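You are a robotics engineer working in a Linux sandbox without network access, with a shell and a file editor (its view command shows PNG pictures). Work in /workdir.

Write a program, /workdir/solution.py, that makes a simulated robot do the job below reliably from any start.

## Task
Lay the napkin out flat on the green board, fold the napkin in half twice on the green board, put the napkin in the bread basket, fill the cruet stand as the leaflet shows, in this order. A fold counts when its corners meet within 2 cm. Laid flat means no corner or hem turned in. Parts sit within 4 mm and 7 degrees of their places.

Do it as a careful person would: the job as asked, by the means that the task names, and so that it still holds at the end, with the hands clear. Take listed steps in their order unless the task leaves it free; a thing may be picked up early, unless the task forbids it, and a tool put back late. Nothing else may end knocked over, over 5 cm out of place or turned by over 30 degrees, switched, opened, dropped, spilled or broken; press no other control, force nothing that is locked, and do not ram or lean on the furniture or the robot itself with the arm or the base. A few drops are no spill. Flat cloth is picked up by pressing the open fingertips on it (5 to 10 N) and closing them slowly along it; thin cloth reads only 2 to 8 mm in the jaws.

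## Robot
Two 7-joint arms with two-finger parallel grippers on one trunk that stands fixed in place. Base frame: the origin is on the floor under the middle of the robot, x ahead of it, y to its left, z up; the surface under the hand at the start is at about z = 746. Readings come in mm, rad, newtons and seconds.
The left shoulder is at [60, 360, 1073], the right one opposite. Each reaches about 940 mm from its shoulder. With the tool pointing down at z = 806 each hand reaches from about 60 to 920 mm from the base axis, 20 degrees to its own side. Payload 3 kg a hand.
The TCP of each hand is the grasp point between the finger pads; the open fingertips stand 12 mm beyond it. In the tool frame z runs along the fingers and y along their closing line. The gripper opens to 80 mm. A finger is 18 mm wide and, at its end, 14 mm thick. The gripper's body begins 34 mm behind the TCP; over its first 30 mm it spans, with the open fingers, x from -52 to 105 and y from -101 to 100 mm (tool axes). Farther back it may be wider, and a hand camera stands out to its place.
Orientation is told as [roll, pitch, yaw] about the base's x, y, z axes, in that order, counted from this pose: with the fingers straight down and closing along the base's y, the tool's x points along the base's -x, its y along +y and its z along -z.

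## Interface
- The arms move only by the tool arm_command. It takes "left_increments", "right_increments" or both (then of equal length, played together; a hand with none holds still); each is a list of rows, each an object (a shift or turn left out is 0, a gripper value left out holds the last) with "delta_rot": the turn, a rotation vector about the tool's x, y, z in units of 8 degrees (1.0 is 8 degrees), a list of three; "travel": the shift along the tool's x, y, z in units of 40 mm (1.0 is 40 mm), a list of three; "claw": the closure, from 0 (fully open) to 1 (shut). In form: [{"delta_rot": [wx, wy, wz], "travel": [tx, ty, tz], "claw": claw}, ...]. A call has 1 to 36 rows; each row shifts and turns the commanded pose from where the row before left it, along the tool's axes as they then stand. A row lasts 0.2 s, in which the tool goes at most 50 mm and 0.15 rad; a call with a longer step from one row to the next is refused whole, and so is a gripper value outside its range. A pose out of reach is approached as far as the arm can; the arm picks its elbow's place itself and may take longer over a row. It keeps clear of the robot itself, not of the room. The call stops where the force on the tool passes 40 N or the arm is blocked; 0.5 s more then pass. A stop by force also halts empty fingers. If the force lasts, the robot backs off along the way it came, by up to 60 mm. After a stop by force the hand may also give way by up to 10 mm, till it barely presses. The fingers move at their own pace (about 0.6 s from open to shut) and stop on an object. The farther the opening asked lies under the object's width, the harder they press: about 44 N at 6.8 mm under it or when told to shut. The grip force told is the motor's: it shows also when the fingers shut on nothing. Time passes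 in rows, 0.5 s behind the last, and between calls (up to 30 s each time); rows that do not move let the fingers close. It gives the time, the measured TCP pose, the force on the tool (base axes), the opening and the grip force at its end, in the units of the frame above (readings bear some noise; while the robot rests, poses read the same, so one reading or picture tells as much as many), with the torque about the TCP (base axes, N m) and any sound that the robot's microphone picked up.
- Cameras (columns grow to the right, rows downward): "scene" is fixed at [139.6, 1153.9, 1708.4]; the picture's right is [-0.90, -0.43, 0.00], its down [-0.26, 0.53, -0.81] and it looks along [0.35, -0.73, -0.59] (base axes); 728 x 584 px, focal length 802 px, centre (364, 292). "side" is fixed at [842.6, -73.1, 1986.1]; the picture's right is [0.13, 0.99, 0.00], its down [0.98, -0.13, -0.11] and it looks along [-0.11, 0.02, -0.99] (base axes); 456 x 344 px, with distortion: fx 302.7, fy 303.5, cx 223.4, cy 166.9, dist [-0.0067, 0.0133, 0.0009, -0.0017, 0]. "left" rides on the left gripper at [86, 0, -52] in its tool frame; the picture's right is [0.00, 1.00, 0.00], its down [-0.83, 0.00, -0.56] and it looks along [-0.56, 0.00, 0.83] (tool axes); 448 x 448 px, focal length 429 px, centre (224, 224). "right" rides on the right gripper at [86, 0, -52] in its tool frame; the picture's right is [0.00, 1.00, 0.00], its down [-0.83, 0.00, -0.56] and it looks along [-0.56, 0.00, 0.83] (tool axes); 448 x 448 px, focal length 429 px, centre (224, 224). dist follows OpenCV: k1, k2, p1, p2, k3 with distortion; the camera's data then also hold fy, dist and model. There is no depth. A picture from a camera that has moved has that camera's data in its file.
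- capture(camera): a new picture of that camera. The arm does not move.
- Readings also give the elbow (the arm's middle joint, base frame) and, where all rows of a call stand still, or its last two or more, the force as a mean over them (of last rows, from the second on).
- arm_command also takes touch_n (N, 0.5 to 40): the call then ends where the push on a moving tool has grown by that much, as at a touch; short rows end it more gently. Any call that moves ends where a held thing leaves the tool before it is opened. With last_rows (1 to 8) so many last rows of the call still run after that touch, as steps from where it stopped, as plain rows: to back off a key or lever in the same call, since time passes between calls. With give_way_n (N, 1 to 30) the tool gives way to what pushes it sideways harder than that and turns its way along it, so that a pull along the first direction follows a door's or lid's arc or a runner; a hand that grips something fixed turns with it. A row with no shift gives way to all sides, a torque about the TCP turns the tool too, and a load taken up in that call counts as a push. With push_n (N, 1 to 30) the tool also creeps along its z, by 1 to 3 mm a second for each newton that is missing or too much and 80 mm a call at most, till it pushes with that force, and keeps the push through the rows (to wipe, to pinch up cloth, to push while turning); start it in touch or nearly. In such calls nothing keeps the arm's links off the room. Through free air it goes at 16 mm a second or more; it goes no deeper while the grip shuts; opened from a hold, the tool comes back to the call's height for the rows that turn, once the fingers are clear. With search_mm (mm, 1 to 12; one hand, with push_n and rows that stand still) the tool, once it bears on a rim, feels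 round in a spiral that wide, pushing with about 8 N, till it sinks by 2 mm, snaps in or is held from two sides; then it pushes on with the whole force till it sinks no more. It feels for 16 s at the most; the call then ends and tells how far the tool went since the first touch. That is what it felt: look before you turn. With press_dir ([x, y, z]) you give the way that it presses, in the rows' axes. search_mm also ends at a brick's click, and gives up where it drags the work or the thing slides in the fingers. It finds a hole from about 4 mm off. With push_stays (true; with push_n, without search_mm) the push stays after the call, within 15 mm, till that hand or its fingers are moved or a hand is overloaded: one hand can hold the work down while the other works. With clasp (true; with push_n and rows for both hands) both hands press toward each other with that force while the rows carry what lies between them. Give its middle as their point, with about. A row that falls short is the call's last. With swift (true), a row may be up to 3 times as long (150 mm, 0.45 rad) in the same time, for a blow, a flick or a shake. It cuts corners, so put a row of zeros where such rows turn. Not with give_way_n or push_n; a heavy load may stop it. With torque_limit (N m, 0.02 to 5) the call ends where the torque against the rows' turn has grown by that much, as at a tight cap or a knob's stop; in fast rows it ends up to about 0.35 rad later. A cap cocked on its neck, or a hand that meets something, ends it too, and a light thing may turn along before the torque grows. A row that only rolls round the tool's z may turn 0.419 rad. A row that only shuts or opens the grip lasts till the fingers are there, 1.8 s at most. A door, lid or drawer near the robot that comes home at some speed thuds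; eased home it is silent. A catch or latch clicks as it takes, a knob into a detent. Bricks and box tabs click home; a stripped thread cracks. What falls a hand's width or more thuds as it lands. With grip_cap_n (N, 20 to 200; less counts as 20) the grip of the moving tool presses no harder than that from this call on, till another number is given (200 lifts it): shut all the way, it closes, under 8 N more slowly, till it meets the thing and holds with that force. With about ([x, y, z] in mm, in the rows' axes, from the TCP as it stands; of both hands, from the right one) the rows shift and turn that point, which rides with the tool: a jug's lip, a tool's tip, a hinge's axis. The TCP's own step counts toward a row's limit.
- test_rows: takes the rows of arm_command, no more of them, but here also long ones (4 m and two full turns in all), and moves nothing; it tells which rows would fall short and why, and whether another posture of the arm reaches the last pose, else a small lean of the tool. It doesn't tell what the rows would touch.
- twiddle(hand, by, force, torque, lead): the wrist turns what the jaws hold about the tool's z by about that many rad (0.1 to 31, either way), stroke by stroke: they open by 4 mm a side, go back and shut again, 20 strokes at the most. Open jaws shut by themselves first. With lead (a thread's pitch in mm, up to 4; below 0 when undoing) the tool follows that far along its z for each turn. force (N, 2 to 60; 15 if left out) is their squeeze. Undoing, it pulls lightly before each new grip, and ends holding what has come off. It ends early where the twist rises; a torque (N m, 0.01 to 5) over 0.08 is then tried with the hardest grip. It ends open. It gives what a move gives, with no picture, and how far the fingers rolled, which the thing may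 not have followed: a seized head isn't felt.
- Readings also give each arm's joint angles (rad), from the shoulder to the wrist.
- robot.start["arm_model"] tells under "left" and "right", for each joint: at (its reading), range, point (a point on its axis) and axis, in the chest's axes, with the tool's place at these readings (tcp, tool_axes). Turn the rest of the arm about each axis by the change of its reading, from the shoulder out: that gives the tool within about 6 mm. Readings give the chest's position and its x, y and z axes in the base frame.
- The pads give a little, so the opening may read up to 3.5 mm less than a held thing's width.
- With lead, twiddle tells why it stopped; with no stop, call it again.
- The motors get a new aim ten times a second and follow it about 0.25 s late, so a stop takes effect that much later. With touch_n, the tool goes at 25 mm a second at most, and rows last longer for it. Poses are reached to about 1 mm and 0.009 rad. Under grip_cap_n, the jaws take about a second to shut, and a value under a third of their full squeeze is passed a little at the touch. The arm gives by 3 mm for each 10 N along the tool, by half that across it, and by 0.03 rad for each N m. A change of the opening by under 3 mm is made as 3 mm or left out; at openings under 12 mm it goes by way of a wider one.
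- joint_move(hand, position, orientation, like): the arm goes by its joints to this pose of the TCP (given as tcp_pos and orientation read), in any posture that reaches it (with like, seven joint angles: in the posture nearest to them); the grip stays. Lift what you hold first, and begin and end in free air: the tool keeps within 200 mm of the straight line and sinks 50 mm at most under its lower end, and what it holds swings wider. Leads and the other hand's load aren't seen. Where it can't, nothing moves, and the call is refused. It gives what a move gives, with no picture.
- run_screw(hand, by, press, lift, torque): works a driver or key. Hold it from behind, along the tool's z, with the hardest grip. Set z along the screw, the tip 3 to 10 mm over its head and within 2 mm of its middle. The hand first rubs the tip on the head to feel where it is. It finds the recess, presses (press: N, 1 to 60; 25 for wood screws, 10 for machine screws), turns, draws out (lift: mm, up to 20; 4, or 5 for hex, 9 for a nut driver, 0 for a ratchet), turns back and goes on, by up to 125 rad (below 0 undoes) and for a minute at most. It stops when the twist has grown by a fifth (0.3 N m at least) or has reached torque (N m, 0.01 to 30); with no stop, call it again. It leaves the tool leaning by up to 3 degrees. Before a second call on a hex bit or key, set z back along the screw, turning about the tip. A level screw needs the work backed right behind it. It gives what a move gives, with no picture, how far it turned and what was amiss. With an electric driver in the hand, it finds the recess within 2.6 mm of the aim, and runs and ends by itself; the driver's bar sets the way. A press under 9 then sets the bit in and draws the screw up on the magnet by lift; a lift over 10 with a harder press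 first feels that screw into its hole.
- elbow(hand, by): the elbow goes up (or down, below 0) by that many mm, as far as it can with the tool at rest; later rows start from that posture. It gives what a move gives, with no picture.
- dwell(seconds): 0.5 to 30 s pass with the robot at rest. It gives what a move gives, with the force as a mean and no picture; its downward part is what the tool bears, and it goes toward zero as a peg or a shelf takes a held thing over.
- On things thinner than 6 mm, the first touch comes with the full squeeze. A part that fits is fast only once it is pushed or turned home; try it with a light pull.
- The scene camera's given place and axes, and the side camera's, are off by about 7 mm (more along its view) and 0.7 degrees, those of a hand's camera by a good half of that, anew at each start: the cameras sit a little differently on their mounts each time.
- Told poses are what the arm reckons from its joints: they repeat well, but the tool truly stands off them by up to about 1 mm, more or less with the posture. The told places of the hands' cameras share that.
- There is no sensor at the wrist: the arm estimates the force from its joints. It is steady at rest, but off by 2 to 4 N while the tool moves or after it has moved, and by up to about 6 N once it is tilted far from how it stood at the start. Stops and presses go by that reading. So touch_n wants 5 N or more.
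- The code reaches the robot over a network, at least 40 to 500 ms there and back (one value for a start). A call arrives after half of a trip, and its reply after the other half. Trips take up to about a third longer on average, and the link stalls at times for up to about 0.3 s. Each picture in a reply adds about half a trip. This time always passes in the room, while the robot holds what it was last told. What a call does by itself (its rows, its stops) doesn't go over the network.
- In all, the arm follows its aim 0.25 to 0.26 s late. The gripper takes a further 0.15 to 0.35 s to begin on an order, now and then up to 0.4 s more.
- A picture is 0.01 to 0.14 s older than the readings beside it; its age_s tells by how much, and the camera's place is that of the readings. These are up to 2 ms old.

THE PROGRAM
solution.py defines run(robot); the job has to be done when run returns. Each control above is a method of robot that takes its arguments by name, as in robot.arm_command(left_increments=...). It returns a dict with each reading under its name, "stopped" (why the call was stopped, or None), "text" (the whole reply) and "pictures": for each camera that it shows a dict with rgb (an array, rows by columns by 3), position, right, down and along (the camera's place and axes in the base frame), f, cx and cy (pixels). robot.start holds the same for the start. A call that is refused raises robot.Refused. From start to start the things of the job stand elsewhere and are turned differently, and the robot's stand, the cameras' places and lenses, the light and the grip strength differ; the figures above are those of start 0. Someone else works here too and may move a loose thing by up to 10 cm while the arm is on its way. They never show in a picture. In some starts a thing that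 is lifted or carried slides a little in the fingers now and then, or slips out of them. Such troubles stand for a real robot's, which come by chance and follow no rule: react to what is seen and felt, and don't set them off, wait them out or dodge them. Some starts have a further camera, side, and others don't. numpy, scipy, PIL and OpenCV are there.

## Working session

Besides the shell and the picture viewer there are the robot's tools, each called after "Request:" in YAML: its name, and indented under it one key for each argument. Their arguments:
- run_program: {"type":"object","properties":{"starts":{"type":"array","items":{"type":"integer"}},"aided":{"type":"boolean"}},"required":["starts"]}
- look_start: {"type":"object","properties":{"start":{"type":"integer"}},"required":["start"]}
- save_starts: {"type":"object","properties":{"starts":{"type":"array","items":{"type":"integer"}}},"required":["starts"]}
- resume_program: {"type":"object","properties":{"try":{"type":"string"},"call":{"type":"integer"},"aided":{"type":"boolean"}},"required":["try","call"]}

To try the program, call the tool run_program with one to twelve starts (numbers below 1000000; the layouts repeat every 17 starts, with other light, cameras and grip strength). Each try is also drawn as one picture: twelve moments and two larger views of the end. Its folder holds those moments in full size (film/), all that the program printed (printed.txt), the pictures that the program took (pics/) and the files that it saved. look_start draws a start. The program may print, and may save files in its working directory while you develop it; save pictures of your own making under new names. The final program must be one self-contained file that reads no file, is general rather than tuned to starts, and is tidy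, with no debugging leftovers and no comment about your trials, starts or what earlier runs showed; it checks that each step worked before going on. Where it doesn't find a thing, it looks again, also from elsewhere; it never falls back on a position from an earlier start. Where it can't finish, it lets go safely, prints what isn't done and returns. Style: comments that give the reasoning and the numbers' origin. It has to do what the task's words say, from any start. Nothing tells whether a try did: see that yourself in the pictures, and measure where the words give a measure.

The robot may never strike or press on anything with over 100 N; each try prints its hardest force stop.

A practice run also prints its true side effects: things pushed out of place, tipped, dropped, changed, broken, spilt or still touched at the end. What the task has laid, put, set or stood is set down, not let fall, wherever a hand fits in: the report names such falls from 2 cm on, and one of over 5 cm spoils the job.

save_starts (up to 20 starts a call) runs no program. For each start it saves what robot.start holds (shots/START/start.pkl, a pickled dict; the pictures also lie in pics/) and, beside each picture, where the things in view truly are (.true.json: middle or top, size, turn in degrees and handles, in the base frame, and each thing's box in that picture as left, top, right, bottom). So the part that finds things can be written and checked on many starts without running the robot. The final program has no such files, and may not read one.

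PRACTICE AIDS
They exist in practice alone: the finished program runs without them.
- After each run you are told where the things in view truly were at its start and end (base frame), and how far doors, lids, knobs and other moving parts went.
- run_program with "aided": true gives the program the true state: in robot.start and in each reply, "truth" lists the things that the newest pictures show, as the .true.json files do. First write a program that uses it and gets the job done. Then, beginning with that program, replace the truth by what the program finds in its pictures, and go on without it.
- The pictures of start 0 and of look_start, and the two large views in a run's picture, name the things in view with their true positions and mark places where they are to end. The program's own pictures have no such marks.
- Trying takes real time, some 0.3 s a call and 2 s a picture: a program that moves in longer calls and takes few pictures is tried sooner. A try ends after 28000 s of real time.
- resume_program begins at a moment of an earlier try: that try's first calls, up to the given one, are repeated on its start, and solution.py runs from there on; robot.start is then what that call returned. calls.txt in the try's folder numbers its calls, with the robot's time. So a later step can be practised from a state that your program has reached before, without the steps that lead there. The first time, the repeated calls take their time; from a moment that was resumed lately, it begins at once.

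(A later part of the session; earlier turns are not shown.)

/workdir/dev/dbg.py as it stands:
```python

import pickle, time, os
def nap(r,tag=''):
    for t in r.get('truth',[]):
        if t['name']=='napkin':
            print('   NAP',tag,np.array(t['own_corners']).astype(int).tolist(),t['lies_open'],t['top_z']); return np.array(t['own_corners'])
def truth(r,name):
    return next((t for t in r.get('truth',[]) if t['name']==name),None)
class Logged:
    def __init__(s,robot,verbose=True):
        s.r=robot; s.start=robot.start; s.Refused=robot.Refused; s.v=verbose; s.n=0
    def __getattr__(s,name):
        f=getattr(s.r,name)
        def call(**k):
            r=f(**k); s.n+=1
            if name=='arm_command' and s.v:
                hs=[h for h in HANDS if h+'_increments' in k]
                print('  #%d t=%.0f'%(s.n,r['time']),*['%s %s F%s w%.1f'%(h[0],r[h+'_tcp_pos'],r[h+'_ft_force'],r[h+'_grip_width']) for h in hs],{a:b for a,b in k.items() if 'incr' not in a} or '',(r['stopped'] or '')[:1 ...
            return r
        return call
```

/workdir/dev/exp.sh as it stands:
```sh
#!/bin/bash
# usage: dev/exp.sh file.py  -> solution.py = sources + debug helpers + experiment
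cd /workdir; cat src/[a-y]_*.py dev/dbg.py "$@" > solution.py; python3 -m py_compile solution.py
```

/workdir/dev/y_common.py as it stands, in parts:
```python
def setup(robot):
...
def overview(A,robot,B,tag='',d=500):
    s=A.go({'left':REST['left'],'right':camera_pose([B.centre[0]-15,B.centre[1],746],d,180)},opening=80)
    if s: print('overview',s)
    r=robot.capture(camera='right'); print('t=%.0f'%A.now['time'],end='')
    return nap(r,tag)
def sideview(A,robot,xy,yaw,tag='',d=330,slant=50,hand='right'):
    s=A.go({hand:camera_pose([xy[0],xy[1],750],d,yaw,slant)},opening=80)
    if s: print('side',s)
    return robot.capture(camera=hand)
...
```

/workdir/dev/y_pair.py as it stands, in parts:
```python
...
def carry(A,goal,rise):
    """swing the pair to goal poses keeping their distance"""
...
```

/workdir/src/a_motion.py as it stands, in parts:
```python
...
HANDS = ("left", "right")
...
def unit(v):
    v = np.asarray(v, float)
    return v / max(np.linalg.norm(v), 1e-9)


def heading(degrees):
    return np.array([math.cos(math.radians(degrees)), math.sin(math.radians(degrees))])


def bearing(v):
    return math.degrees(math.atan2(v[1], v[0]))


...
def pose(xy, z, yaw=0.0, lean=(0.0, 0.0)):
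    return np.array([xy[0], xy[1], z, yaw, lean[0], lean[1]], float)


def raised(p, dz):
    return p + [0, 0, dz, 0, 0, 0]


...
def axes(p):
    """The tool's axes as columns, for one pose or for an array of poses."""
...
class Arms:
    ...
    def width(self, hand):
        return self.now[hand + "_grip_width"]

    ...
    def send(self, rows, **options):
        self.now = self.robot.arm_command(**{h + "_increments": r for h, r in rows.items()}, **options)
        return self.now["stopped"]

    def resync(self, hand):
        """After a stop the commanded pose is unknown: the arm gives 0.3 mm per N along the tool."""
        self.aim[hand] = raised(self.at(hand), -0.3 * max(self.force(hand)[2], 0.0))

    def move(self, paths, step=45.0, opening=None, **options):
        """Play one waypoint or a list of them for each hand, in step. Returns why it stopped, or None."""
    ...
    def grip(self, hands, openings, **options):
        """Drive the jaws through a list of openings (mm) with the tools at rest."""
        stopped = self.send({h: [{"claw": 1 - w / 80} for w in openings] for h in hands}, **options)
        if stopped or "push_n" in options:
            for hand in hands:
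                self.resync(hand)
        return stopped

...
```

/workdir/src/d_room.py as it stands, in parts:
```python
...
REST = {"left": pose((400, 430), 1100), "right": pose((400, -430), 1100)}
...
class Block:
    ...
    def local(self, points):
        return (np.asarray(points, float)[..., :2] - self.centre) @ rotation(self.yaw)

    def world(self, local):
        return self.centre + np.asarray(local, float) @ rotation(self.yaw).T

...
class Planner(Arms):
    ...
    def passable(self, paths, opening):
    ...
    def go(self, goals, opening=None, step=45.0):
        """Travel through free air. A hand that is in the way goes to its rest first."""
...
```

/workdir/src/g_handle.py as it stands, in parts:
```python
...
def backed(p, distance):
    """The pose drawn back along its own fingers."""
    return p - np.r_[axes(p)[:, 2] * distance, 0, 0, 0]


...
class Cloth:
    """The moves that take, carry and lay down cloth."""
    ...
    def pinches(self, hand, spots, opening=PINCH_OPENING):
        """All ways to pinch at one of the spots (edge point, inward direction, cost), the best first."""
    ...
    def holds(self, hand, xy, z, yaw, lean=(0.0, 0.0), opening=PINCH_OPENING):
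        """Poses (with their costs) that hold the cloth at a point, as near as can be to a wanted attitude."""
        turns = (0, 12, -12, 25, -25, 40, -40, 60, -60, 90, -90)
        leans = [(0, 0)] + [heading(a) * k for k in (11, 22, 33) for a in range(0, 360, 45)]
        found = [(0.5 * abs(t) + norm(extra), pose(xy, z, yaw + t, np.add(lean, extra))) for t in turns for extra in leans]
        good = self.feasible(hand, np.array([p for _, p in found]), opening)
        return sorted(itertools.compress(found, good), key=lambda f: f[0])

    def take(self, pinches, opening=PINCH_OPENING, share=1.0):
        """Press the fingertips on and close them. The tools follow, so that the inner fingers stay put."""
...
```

View /workdir/start0/pics/000_scene.png

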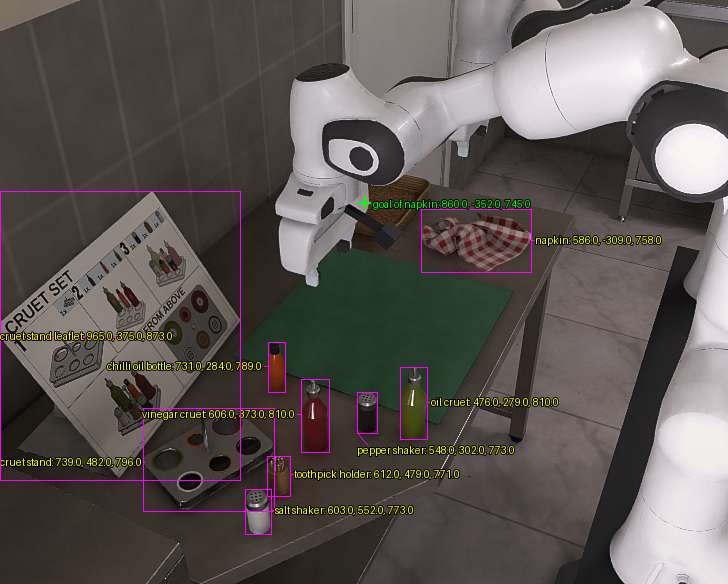

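```bash
cd /workdir; ls shots/0 shots/0/pics; cat shots/0/pics/000_scene.true.json
```

```text
shots/0:
pics
start.pkl

shots/0/pics:
000_left.json
000_left.png
000_left.true.json
000_right.json
000_right.png
000_right.true.json
000_scene.json
000_scene.png
000_scene.true.json
000_side.json
000_side.png
000_side.true.json
{"time_s": 0.0, "things": [{"name": "napkin", "centre": [586.0, -309.0, 758.0], "corners": [[460.0, -348.0, 775.0], [648.0, -384.0, 748.0], [685.0, -262.0, 750.0], [512.0, -215.0, 741.0]], "top_z": 805.0, "own_corners": [[638.0, -295.0, 740.0], [674.0, -344.0, 762.0], [602.0, -392.0, 778.0], [512.0, -215.0, 741.0]], "lies_open": 0.29, "box": [421, 209, 531, 272]}, {"name": "green board", "top": [645.0, 40.0, 746.0], "size": [420.0, 410.0], "yaw": 90.0}, {"name": "bread basket", "top": [860.0, -352.0, 745.0], "size": [227.0, 227.0], "yaw": -89.0}, {"name": "cruet stand", "centre": [739.0, 482.0, 796.0], "size": [176.0, 120.0, 113.0], "yaw": -112.0, "tilt": 0, "foot_top_z": [740.0, 853.0], "box": [143, 408, 274, 511]}, {"name": "oil cruet", "centre": [476.0, 279.0, 810.0], "size": [42.0, 42.0, 140.0], "yaw": -132.0, "tilt": 0, "foot_top_z": [740.0, 880.0], "box": [400, 367, 427, 439]}, {"name": "chilli oil bottle", "centre": [731.0, 284.0, 789.0], "size": [26.0, 26.0, 98.0], "yaw": -150.0, "tilt": 0, "foot_top_z": [740.0, 838.0], "box": [268, 342, 285, 392]}, {"name": "vinegar cruet", "centre": [606.0, 373.0, 810.0], "size": [42.0, 42.0, 140.0], "yaw": -104.0, "tilt": 0, "foot_top_z": [740.0, 880.0], "box": [301, 379, 329, 452]}, {"name": "salt shaker", "centre": [603.0, 552.0, 773.0], "size": [33.0, 33.0, 66.0], "yaw": 129.0, "tilt": 0, "foot_top_z": [740.0, 806.0], "box": [245, 489, 271, 534]}, {"name": "toothpick holder", "centre": [612.0, 479.0, 771.0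], "size": [32.0, 32.0, 62.0], "yaw": -154.0, "tilt": 0, "foot_top_z": [740.0, 802.0], "box": [267, 456, 290, 496]}, {"name": "pepper shaker", "centre": [548.0, 302.0, 773.0], "size": [33.0, 33.0, 66.0], "yaw": 99.0, "tilt": 0, "foot_top_z": [740.0, 806.0], "box": [357, 392, 377, 433]}, {"name": "cruet stand leaflet", "centre": [965.0, 375.0, 873.0], "size": [420.0, 193.0, 265.0], "yaw": -84.0, "tilt": 0, "foot_top_z": [740.0, 1005.0], "box": [0, 191, 240, 480]}]}
```

```bash
cd /workdir; python3 dev/tile.py view/a.png 3 600 runs/029_start0/pics/{196_left,197_right,203_right,205_right,208_right,195_scene}.png; cat dev/tile.py; tail -30 runs/029_start0/calls.txt | cut -c1-200
```

```text
import sys,cv2,numpy as np
def tile(ims,cols,size=None,labels=None):
    out=[]
    for i,im in enumerate(ims):
        if size: 
            k=size/max(im.shape[:2]); im=cv2.resize(im,None,fx=k,fy=k,interpolation=cv2.INTER_CUBIC if k>1 else cv2.INTER_AREA)
        if im.ndim==2: im=cv2.cvtColor(im,cv2.COLOR_GRAY2BGR)
        im=im.copy()
        if labels: cv2.putText(im,str(labels[i]),(4,16),0,.5,(0,255,255),1,cv2.LINE_AA)
        out.append(im)
    H=max(i.shape[0] for i in out); W=max(i.shape[1] for i in out)
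    cols=min(cols,len(out)); rows=-(-len(out)//cols)
    M=np.zeros((rows*H,cols*W,3),np.uint8)
    for i,im in enumerate(out): M[i//cols*H:i//cols*H+im.shape[0],i%cols*W:i%cols*W+im.shape[1]]=im
    return M
if __name__=='__main__':
    out,cols,size,*fs=sys.argv[1:]
    cv2.imwrite(out,tile([cv2.imread(f) for f in fs],int(cols),int(size),['/'.join(f.split('/')[-3:]).replace('pics/','').replace('runs/','') for f in fs]))
134 243.1 s arm_command
135 250.1 s arm_command
136 250.4 s capture
137 256.6 s arm_command
138 262.0 s arm_command
139 263.6 s arm_command
140 266.1 s arm_command
141 269.3 s arm_command
142 270.6 s arm_command
143 270.9 s capture
144 271.3 s capture
145 271.6 s capture
146 273.2 s arm_command
147 275.7 s arm_command
148 278.9 s arm_command
149 279.1 s capture
150 284.6 s arm_command
151 284.9 s capture
152 285.2 s capture
153 285.6 s capture
154 287.9 s arm_command
155 288.1 s capture
156 291.6 s arm_command
157 292.8 s arm_command
158 297.2 s arm_command
159 297.4 s capture
160 301.5 s arm_command
161 301.8 s capture
162 305.9 s arm_command
163 306.1 s capture
```

View /workdir/view/a.png

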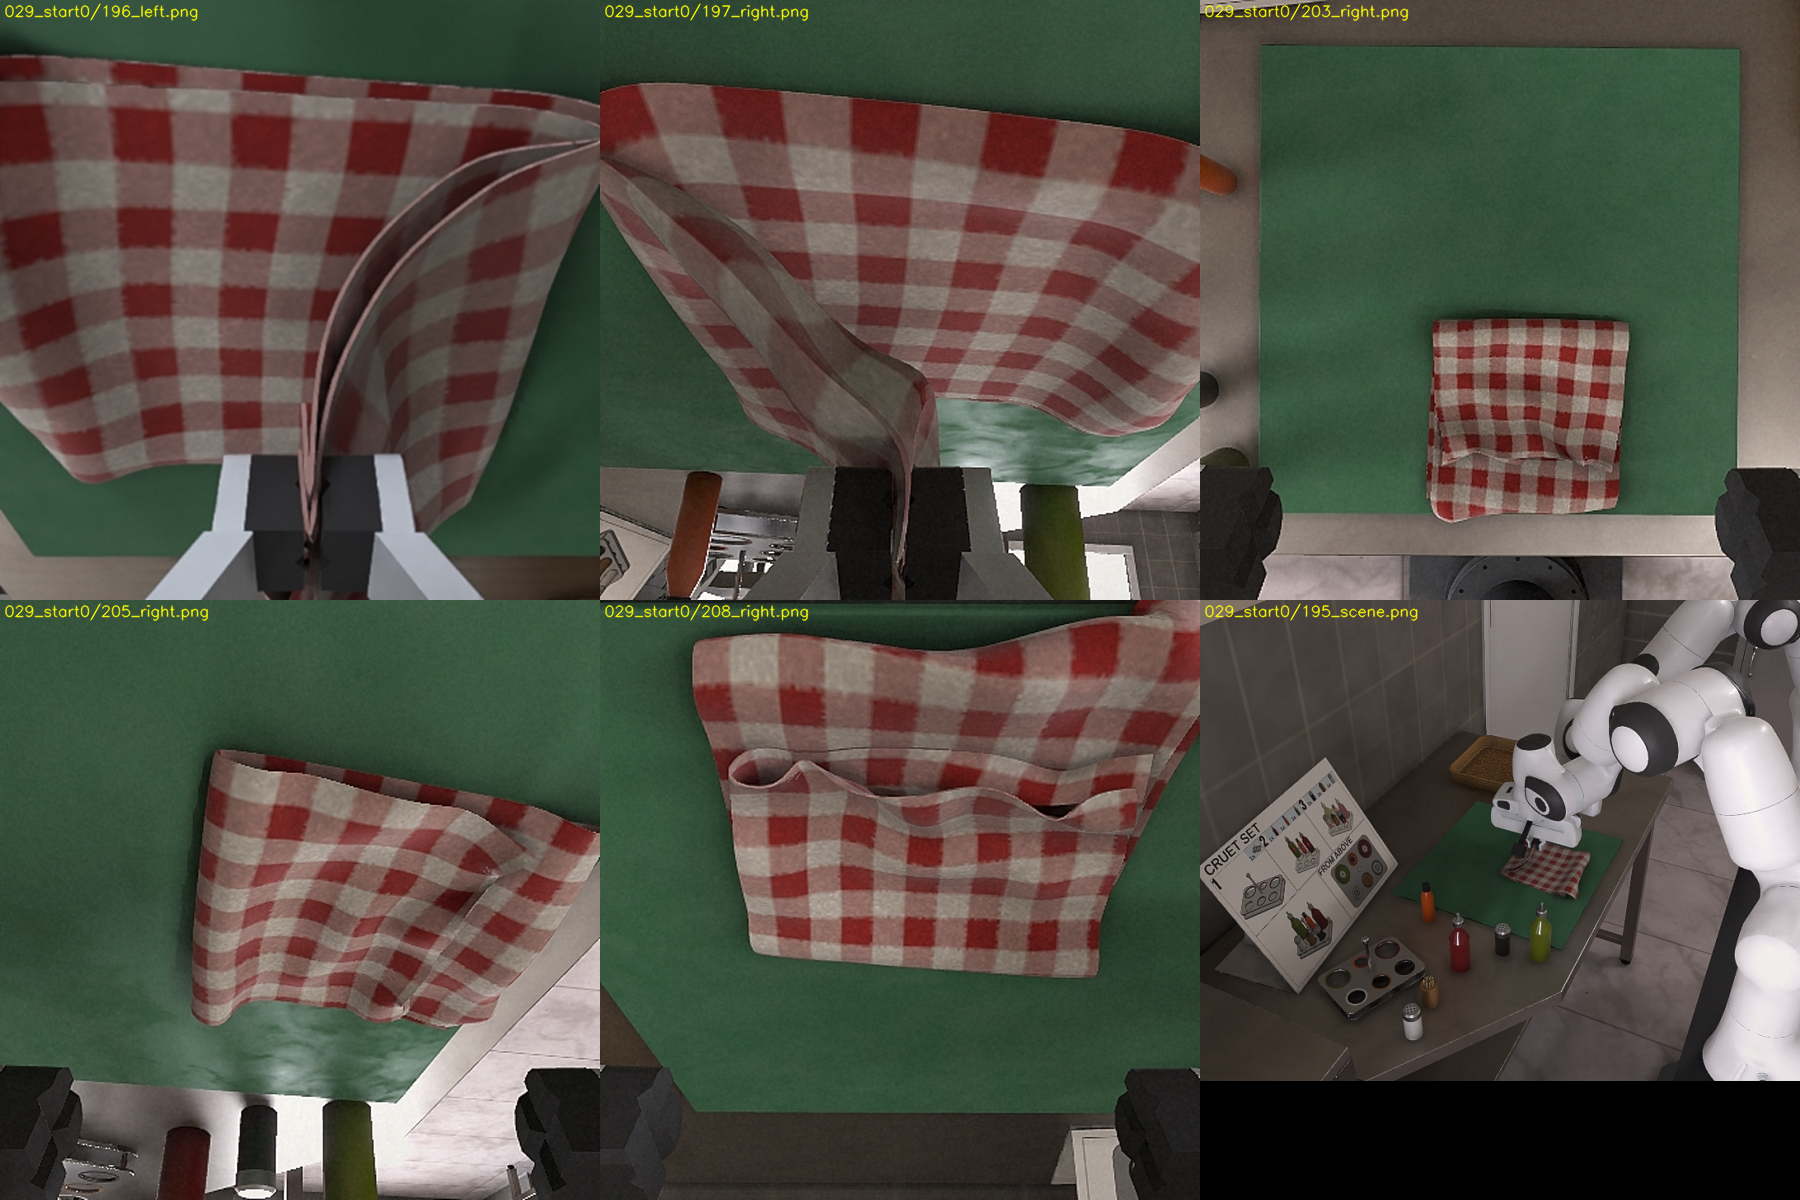

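```bash
cd /workdir; cat > dev/y10.py <<'E'
def release2(A,inward,op=44,push=6,tilt=3):
    rows={}
    for h,w in inward.items():
        t=(axes(A.aim[h]).T@np.r_[-w,0]*op/2/8/40).tolist()
        rows[h]=[{'claw':1.}]*4+[{'claw':1-x/80,'travel':t} for x in np.linspace(0,op,9)[1:]]+[{}]*2
    A.send(rows,push_n=push)
    for h in rows: A.resync(h)
def run(robot):
    robot=Logged(robot,0); A,B=setup(robot); C=Cloth(A,B)
    S=lambda tag:nap(robot.capture(camera='scene'),tag)
    S('start'); print([A.aim[h].round().tolist() for h in HANDS])
    s=dict(A.aim); half=54; b0=bearing(s['left']-s['right']); body=heading(b0-90); L=305
    def at(u,z,k=0,v=-40):
        return {'left':pose(B.world((u,v+half)),764+z,-90,(-3*k,-9)),'right':pose(B.world((u,v-half)),764+z,90,(-3*k,24))}
    def play(W,step=25):
        W={h:[w[h] for w in W] for h in HANDS}; print('play',A.passable(W,0),A.move(W,step=step))
    A.move({h:raised(A.aim[h],25) for h in HANDS},step=15)
    play([{h:s[h]+np.r_[body*L*.35,L*.75,0,0,0] for h in HANDS},{h:s[h]+np.r_[body*L*.35,L+30,0,0,0] for h in HANDS}],35)
    carry(A,at(-240,L+25),0); S('hang')
    play([at(-225,L-10),at(-170,L-40),at(-70,L-75)]); S('drag')
    play([at(70,L-150),at(85,L-175)]); K=S('laid')[:,:2]
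    k=B.local((K[0]+K[3])/2); u=k[0]
    play([at(u+150,130,.5),at(u+100,90,1),at(u+62,35,1)]); K=S('half')[:,:2]; robot.capture(camera='left'); robot.capture(camera='right')
    k=B.local((K[0]+K[3])/2); u=k[0]; held=B.local((K[1]+K[2])/2); v=-40+k[1]-held[1]
    play([at(u+46,12,1,v),at(u+41,0,1,v)],12); S('down'); robot.capture(camera='left'); robot.capture(camera='right')
    release2(A,{h:heading(0) for h in HANDS}); S('open'); print([A.at(h).round(1).tolist() for h in HANDS]); robot.capture(camera='left'); robot.capture(camera='right')
    A.move({h:backed(A.aim[h],45) for h in HANDS},step=25); S('up')
    overview(A,robot,B)
    sideview(A,robot,B.world((u+60,-40)),100,d=260,slant=50)
    sideview(A,robot,B.world((u+40,-40)),0,d=260,slant=50)
E
dev/exp.sh dev/y_common.py dev/y_pair.py dev/y10.py
```

```text
(no output)
```

Request:
resume_program:
  try: "028_start0"
  call: 144
  aided: true

```text
start 0: the program ran to its end; ended at 313 s after 30 calls; force stops 0; side effects: none; picture: runs/030_start0/film.png
truly, at the start (base frame, mm): napkin middle [586.0, -309.0, 758.0], its own corners [[638.0, -295.0, 740.0], [674.0, -344.0, 762.0], [602.0, -392.0, 778.0], [512.0, -215.0, 741.0]], 29% lying open; green board top [645.0, 40.0, 746.0], turned 90.0 degrees; bread basket top [860.0, -352.0, 745.0], turned -89.0 degrees; cruet stand middle [739.0, 482.0, 796.0], turned -112.0 degrees; oil cruet middle [476.0, 279.0, 810.0], turned -132.0 degrees; chilli oil bottle middle [731.0, 284.0, 789.0], turned -150.0 degrees; vinegar cruet middle [606.0, 373.0, 810.0], turned -104.0 degrees; salt shaker middle [603.0, 552.0, 773.0], turned 129.0 degrees; toothpick holder middle [612.0, 479.0, 771.0], turned -154.0 degrees; pepper shaker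 middle [548.0, 302.0, 773.0], turned 99.0 degrees; cruet stand leaflet middle [965.0, 375.0, 873.0], turned -84.0 degrees
truly, at the end (base frame, mm): napkin middle [597.0, 21.0, 750.0], its own corners [[509.0, 94.0, 747.0], [529.0, 76.0, 757.0], [542.0, 91.0, 748.0], [498.0, 75.0, 757.0]], 27% lying open; green board top [645.0, 40.0, 746.0], turned 90.0 degrees; bread basket top [860.0, -352.0, 745.0], turned -89.0 degrees; cruet stand middle [739.0, 482.0, 796.0], turned -112.0 degrees; oil cruet middle [476.0, 279.0, 810.0], turned -132.0 degrees; chilli oil bottle middle [731.0, 284.0, 789.0], turned -150.0 degrees; vinegar cruet middle [606.0, 373.0, 810.0], turned -104.0 degrees; salt shaker middle [603.0, 552.0, 773.0], turned 129.0 degrees; toothpick holder middle [612.0, 479.0, 771.0], turned -154.0 degrees; pepper shaker middle [548.0, 302.0, 773.0], turned 99.0 degrees
   NAP start [[625, 221, 755], [504, -44, 788], [494, -39, 787], [615, 225, 747]] 0.46 801.0
[[517.0, -50.0, 796.0, -28.0, 8.0, -3.0], [611.0, -102.0, 797.0, 151.0, -20.0, 13.0]]
play True None
carry False None
   NAP hang [[413, 99, 787], [404, 68, 1086], [404, 78, 1084], [401, 88, 778]] 0.06 1099.0
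play True None
   NAP drag [[481, 97, 747], [573, 67, 986], [573, 77, 984], [467, 80, 757]] 0.19 999.0
play True None
   NAP laid [[522, 93, 747], [728, 67, 886], [728, 77, 884], [509, 75, 756]] 0.35 899.0
play True None
   NAP half [[522, 93, 747], [575, 66, 791], [575, 76, 789], [509, 75, 756]] 0.28 804.0
play True None
   NAP down [[512, 95, 747], [555, 81, 757], [555, 91, 754], [501, 76, 757]] 0.27 770.0
   NAP open [[510, 93, 747], [537, 77, 764], [543, 90, 749], [498, 76, 749]] 0.27 774.0
[[535.9, 66.7, 764.0, -90.0, -3.0, -9.2], [535.5, -38.3, 764.5, 89.8, -2.6, 23.9]]
   NAP up [[509, 94, 747], [529, 76, 757], [542, 91, 748], [498, 75, 757]] 0.27 775.0
t=304   NAP  [[509, 94, 747], [529, 76, 757], [542, 91, 748], [498, 75, 757]] 0.27 775.0
```

```bash
cd /workdir; python3 dev/tile.py view/a.png 3 560 $(ls runs/030_start0/pics/*_{left,right}.png | sort | tail -9)
```

```text
(no output)
```

View /workdir/view/a.png

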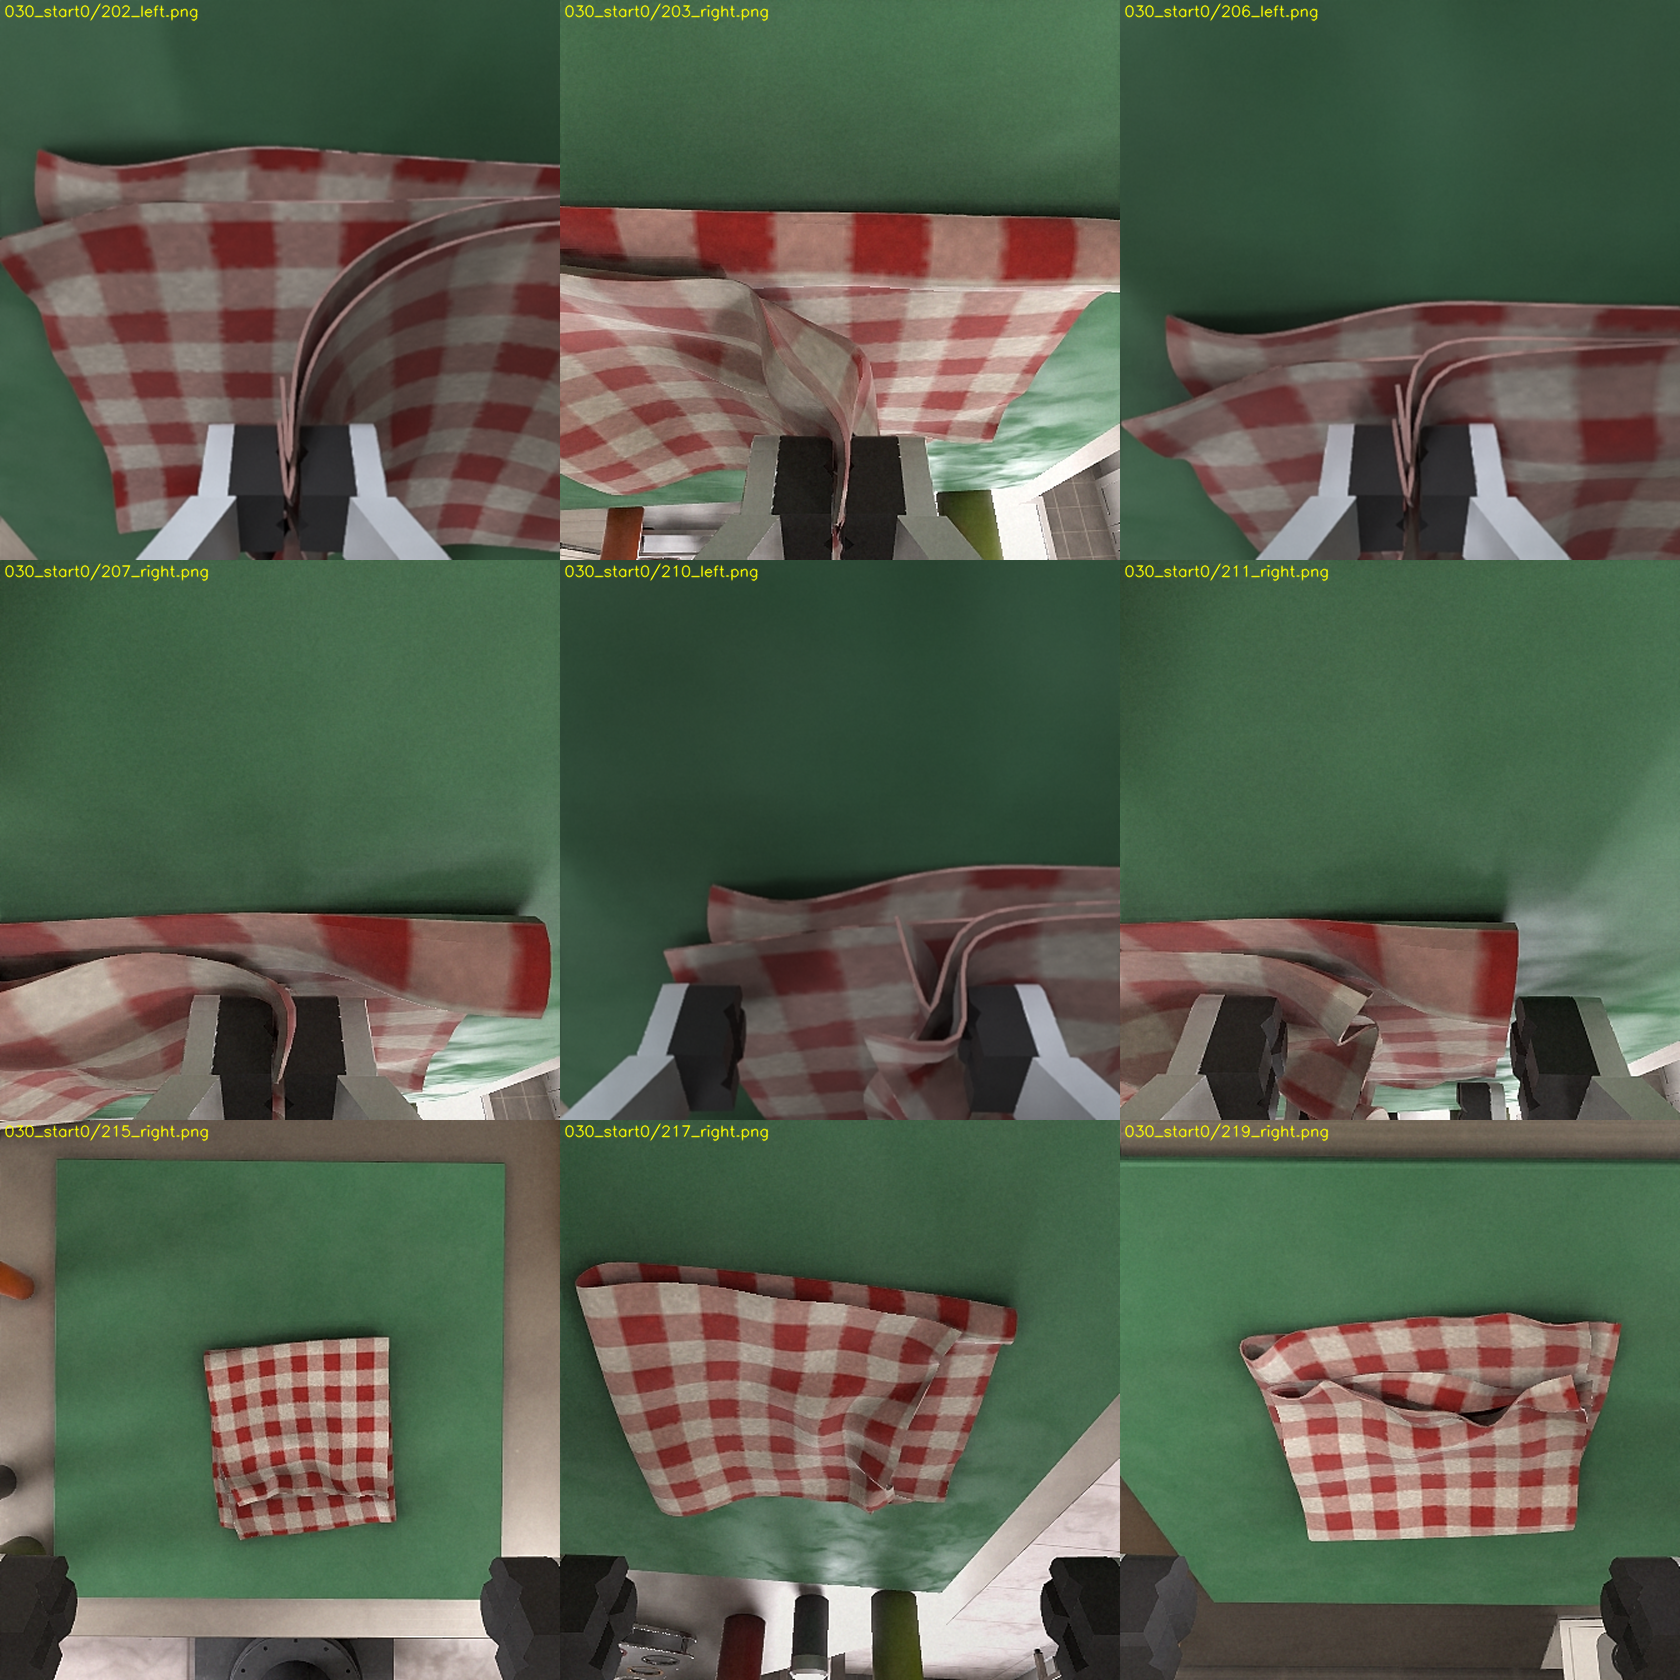

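```bash
cd /workdir; for r in 020 021 022 023 024 025 026 027 028; do echo == $r; grep -h "NAP\|True \[" runs/${r}_start0/printed.txt | cut -c1-170 | tail -8; done; cat dev/y5.py dev/y6.py
```

```text
== 020
   NAP  [[469, 190, 747], [451, -131, 749], [781, -152, 747], [782, 175, 766]] 0.98 766.0
t=194   NAP  [[469, 191, 747], [457, -129, 749], [787, -147, 747], [788, 180, 766]] 0.98 766.0
== 021
   NAP  [[470, 186, 747], [473, -138, 749], [792, -135, 747], [776, 176, 758]] 0.96 758.0
== 022
== 023
   NAP  [[469, 190, 747], [451, -131, 749], [781, -152, 747], [782, 175, 766]] 0.98 766.0
True [2.2, 2.2]
   NAP laid [[454, 191, 747], [448, -131, 750], [496, -98, 755], [499, 152, 774]] 0.44 774.0
t=206   NAP  [[452, 189, 747], [449, -132, 750], [498, -103, 751], [552, 175, 748]] 0.45 772.0
== 024
   NAP  [[469, 190, 747], [451, -131, 749], [781, -152, 747], [782, 175, 766]] 0.98 766.0
True [2.0, 2.0]
   NAP hang [[637, 181, 762], [610, -138, 766], [617, -154, 786], [652, 168, 773]] 0.09 929.0
   NAP laid [[486, 174, 765], [774, 34, 771], [789, 35, 791], [508, 190, 775]] 0.1 934.0
t=216   NAP  [[472, 168, 747], [746, 34, 747], [757, 47, 747], [495, 201, 747]] 0.31 797.0
== 025
   NAP  [[469, 190, 747], [451, -131, 749], [781, -152, 747], [782, 175, 766]] 0.98 766.0
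True [2.2, 2.0]
   NAP hang [[633, 191, 788], [607, -131, 785], [610, -150, 767], [652, 162, 772]] 0.11 933.0
   NAP laid [[609, 220, 772], [791, -44, 789], [807, -53, 768], [646, 214, 764]] 0.11 933.0
t=209   NAP  [[621, 210, 747], [778, -46, 747], [797, -51, 747], [649, 203, 747]] 0.26 801.0
== 026
True [2.0, 2.0]
   NAP hang [[618, 190, 786], [606, -95, 777], [615, -141, 764], [647, 161, 776]] 0.13 929.0
   NAP laid [[533, 180, 750], [702, -106, 747], [745, -94, 747], [576, 167, 747]] 0.46 769.0
t=206   NAP  [[541, 181, 751], [712, -102, 747], [751, -91, 747], [584, 168, 747]] 0.52 781.0
True [2.0, 2.0]
   NAP hang [[585, 37, 747], [607, -10, 750], [665, 22, 759], [654, 70, 772]] 0.09 929.0
   NAP laid [[614, -56, 747], [676, -67, 770], [700, 31, 747], [634, 46, 747]] 0.29 777.0
t=248   NAP  [[614, -56, 747], [677, -66, 769], [698, 33, 747], [632, 47, 747]] 0.29 777.0
== 027
   NAP  [[469, 190, 747], [451, -131, 749], [781, -152, 747], [782, 175, 766]] 0.98 766.0
True [2.2, 2.2] [[490.0, 169.0, 760.0, 57.0, 4.0, 7.0], [473.0, -112.0, 760.0, -48.0, 0.0, -0.0]]
   NAP hang [[581, 202, 1052], [444, -25, 1046], [537, -80, 778], [616, 219, 786]] 0.19 1073.0
   NAP half [[693, 139, 818], [558, -92, 813], [483, -102, 747], [625, 201, 747]] 0.5 838.0
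   NAP down [[657, 145, 748], [519, -87, 747], [482, -101, 747], [631, 200, 747]] 0.51 769.0
t=217   NAP  [[638, 178, 752], [483, -99, 748], [469, -99, 747], [627, 193, 747]] 0.5 765.0
== 028
   NAP  [[638, 178, 752], [483, -99, 748], [469, -99, 747], [627, 193, 747]] 0.5 765.0
t=250   NAP  [[623, 226, 754], [486, -72, 748], [475, -74, 747], [612, 230, 747]] 0.51 759.0
True [3.3, 2.2] [[506.0, -69.0, 760.0, -28.0, 7.0, -4.0], [603.0, -122.0, 760.0, 152.0, -21.0, 11.0]]
   NAP lifted [[625, 221, 755], [504, -44, 788], [495, -39, 787], [615, 225, 747]] 0.46 801.0
def run(robot):
    robot=Logged(robot,0); A,B=setup(robot); C=Cloth(A,B)
    K=nap(robot.capture(camera='scene'))[:,:2]
    K[3]=K[3]+(8,8); A.go({'right':REST['right']})
    P,Q=fold(A,C,robot,K,{'left':(3,2,0,1),'right':(2,3,1,0)},{'left':0,'right':-45})
    nap(robot.capture(camera='scene'),'laid'); robot.capture(camera='right'); robot.capture(camera='left')
    A.grip(HANDS,[14,14])
    A.move({h:backed(A.aim[h],40) for h in HANDS},step=15)
    robot.capture(camera='right'); robot.capture(camera='left')
    overview(A,robot,B)
    sideview(A,robot,B.world((-100,-100)),60,d=250)
def run(robot):
    robot=Logged(robot,0); A,B=setup(robot); C=Cloth(A,B)
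    for h,xy,yaw in (('right',(700,-60),0),('right',(520,-60),120),('left',(720,100),-50)):
        o='left' if h=='right' else 'right'
        A.go({o:REST[o]})
        for tilt in (-2,-1,0,1,2):
            p=pose(xy,759.5,yaw,heading(yaw+90)*tilt)
            A.go({h:raised(p,30)},opening=44) if tilt==-2 else None
            A.move({h:raised(p,5)},step=20); A.wait(.5); X=A.tool_axes(h)[:,0]
            t0=np.array(A.now[h+'_torque'])@X; f0=A.force(h)[2]; out=[]
            for F in (7,14):
                A.grip([h],[44]*6,push_n=F)
                out.append('F %.1f T %.2f z %.1f tilt %.2f'%(A.force(h)[2]-f0,np.array(A.now[h+'_torque'])@X-t0,A.at(h)[2],A.at(h)[4:]@heading(yaw+90)))
            print(h,tilt,'free %.2f %.1f'%(t0,f0),out)
        p=pose(xy,759.5,yaw,heading(yaw+90)*2); A.move({h:raised(p,5)},step=20); A.wait(.5); t0=np.array(A.now[h+'_torque'])@X
        A.grip([h],[44]*15,push_n=10,give_way_n=1)
        print('  giveway','F %.1f T %.2f tilt %.2f'%(A.force(h)[2],np.array(A.now[h+'_torque'])@X-t0,A.at(h)[4:]@heading(yaw+90)),A.at(h)[:3])
        A.move({h:raised(A.aim[h],40)})
```

```bash
cd /workdir; cat > dev/y11.py <<'E'
def run(robot):
    robot=Logged(robot,0); A,B=setup(robot); C=Cloth(A,B)
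    S=lambda tag:nap(robot.capture(camera='scene'),tag)
    both=lambda:[robot.capture(camera=h) for h in HANDS]
    K=S('start')[:,:2]; A.go({'right':REST['right']})
    K[3]=K[3]+(12,8)
    P={};n={};e={}
    for h,(i,j,k) in {'left':(0,1,3),'right':(1,0,2)}.items():
        e[h]=unit(K[j]-K[i]); n[h]=unit(K[k]-K[i])
        L=C.pinches(h,[(K[i]+e[h]*22,n[h],0)])
        P[h]=next(p for p in L if heading(p.pose[3])@e[h]>0 or h=='left' and False) if h=='right' else L[0]
    print([P[h].pose.round().tolist() for h in HANDS])
    ok=C.take(P); print(ok,[A.width(h) for h in HANDS])
    s=dict(A.aim); T={'left':K[3],'right':K[2]}; W={}
    for h in HANDS:
        end=s[h].copy(); end[:2]=T[h]+e[h]*22-n[h]*51; end[2]=746+13.5+4; end=C.holds(h,end[:2],end[2],end[3],n[h]*-2,30)[0][1]; print(end.round())
        W[h]=[raised(s[h]+(end-s[h])*(1-math.cos(a))/2,112*math.sin(a)) for a in np.linspace(0,math.pi,11)[1:]]
    print(A.passable(W,0),A.move({h:W[h][:8] for h in HANDS},step=20)); S('way'); both()
    A.move({h:W[h][8:] for h in HANDS},step=12); S('down'); both()
    A.grip(HANDS,[8,16,24,30,30]); S('open'); both()
    A.move({h:A.aim[h]+np.r_[n[h]*25,0,0,0,0] for h in HANDS},step=8); S('p1'); both()
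    A.move({h:A.aim[h]+np.r_[n[h]*30,0,0,0,0] for h in HANDS},step=8); S('p2'); both()
    A.grip(HANDS,[30]*8,push_n=12)
    A.move({h:backed(A.aim[h],45) for h in HANDS},step=25); S('up')
    overview(A,robot,B)
    sideview(A,robot,K[2],100,d=260,slant=50)
E
dev/exp.sh dev/y_common.py dev/y_pair.py dev/y11.py
python3 - <<'E'
import json
for s in range(17):
    T={t['name']:t for t in json.load(open(f'/workdir/shots/{s}/pics/000_scene.true.json'))['things']}
    print(s,T['green board']['top'][:2],T.get('bread basket',{}).get('top'),T.get('bread basket',{}).get('yaw'),T.get('napkin',{}).get('centre'))
E
```

```text
0 [645.0, 40.0] [860.0, -352.0, 745.0] -89.0 [586.0, -309.0, 758.0]
1 [595.0, -10.0] [823.0, -386.0, 745.0] -80.0 [517.0, -332.0, 754.0]
2 [645.0, -60.0] None -100.0 [582.0, -439.0, 754.0]
3 [645.0, 90.0] None -78.0 [575.0, -262.0, 759.0]
4 [545.0, -60.0] None -91.0 [497.0, -403.0, 755.0]
5 [595.0, -60.0] None -100.0 [533.0, -399.0, 755.0]
6 [645.0, -60.0] [894.0, -404.0, 745.0] -80.0 [572.0, -436.0, 756.0]
7 [695.0, -10.0] [915.0, -361.0, 745.0] -62.0 [613.0, -379.0, 755.0]
8 [695.0, -60.0] [930.0, -409.0, 745.0] -93.0 [607.0, -441.0, 756.0]
9 [545.0, 40.0] None -93.0 [486.0, -296.0, 758.0]
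10 [495.0, -10.0] None -70.0 [404.0, -351.0, 756.0]
11 [595.0, 40.0] None -100.0 [501.0, -315.0, 758.0]
12 [545.0, 40.0] None -88.0 [489.0, -336.0, 758.0]
13 [595.0, 90.0] None -77.0 [546.0, -238.0, 755.0]
14 [595.0, 40.0] [860.0, -315.0, 745.0] -104.0 [523.0, -334.0, 756.0]
15 [595.0, -10.0] None -100.0 [520.0, -362.0, 755.0]
16 [645.0, 90.0] None -67.0 [571.0, -260.0, 756.0]
```

Request:
resume_program:
  try: "019_start0"
  call: 92
  aided: true

```text
start 0: the program ran to its end; ended at 225 s after 34 calls; force stops 0; side effects: none; picture: runs/031_start0/film.png
truly, at the start (base frame, mm): napkin middle [586.0, -309.0, 758.0], its own corners [[638.0, -295.0, 740.0], [674.0, -344.0, 762.0], [602.0, -392.0, 778.0], [512.0, -215.0, 741.0]], 29% lying open; green board top [645.0, 40.0, 746.0], turned 90.0 degrees; bread basket top [860.0, -352.0, 745.0], turned -89.0 degrees; cruet stand middle [739.0, 482.0, 796.0], turned -112.0 degrees; oil cruet middle [476.0, 279.0, 810.0], turned -132.0 degrees; chilli oil bottle middle [731.0, 284.0, 789.0], turned -150.0 degrees; vinegar cruet middle [606.0, 373.0, 810.0], turned -104.0 degrees; salt shaker middle [603.0, 552.0, 773.0], turned 129.0 degrees; toothpick holder middle [612.0, 479.0, 771.0], turned -154.0 degrees; pepper shaker middle [548.0, 302.0, 773.0], turned 99.0 degrees; cruet stand leaflet middle [965.0, 375.0, 873.0], turned -84.0 degrees
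truly, at the end (base frame, mm): napkin middle [750.0, 20.0, 748.0], its own corners [[759.0, 184.0, 749.0], [750.0, -148.0, 749.0], [818.0, -150.0, 747.0], [828.0, 180.0, 759.0]], 46% lying open; green board top [645.0, 40.0, 746.0], turned 90.0 degrees; bread basket top [860.0, -352.0, 745.0], turned -89.0 degrees; cruet stand middle [739.0, 482.0, 796.0], turned -112.0 degrees; oil cruet middle [476.0, 279.0, 810.0], turned -132.0 degrees; chilli oil bottle middle [731.0, 284.0, 789.0], turned -150.0 degrees; vinegar cruet middle [606.0, 373.0, 810.0], turned -104.0 degrees; salt shaker middle [603.0, 552.0, 773.0], turned 129.0 degrees; toothpick holder middle [612.0, 479.0, 771.0], turned -154.0 degrees; pepper shaker middle [548.0, 302.0, 773.0], turned 99.0 degrees; bread basket middle [860.0, -352.0, 760.0], turned -89.0 degrees
   NAP start [[469, 190, 747], [451, -131, 749], [781, -152, 747], [782, 175, 766]] 0.98 766.0
[[497.0, 167.0, 760.0, -91.0, 1.0, 24.0], [481.0, -111.0, 760.0, 86.0, 0.0, 0.0]]
True [2.0, 2.2]
[742. 162. 764. -91.  -2.  22.]
[ 731. -127.  764.   86.   -2.    0.]
True None
   NAP way [[706, 185, 801], [700, -147, 799], [780, -152, 747], [783, 175, 766]] 0.46 830.0
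   NAP down [[725, 184, 754], [712, -148, 750], [779, -151, 747], [783, 174, 766]] 0.47 766.0
   NAP open [[717, 185, 749], [699, -143, 752], [779, -150, 747], [783, 173, 767]] 0.46 767.0
   NAP p1 [[738, 185, 749], [723, -147, 752], [789, -149, 747], [807, 180, 756]] 0.46 763.0
   NAP p2 [[761, 184, 751], [753, -150, 752], [818, -150, 747], [831, 182, 747]] 0.46 760.0
   NAP up [[759, 184, 749], [750, -148, 749], [818, -150, 747], [828, 180, 759]] 0.46 762.0
t=220   NAP  [[759, 184, 749], [750, -148, 749], [818, -150, 747], [828, 180, 759]] 0.46 762.0
```

```bash
cd /workdir; python3 dev/tile.py view/a.png 4 440 $(ls runs/031_start0/pics/*_{left,right}.png | sort | tail -12)
```

```text
(no output)
```

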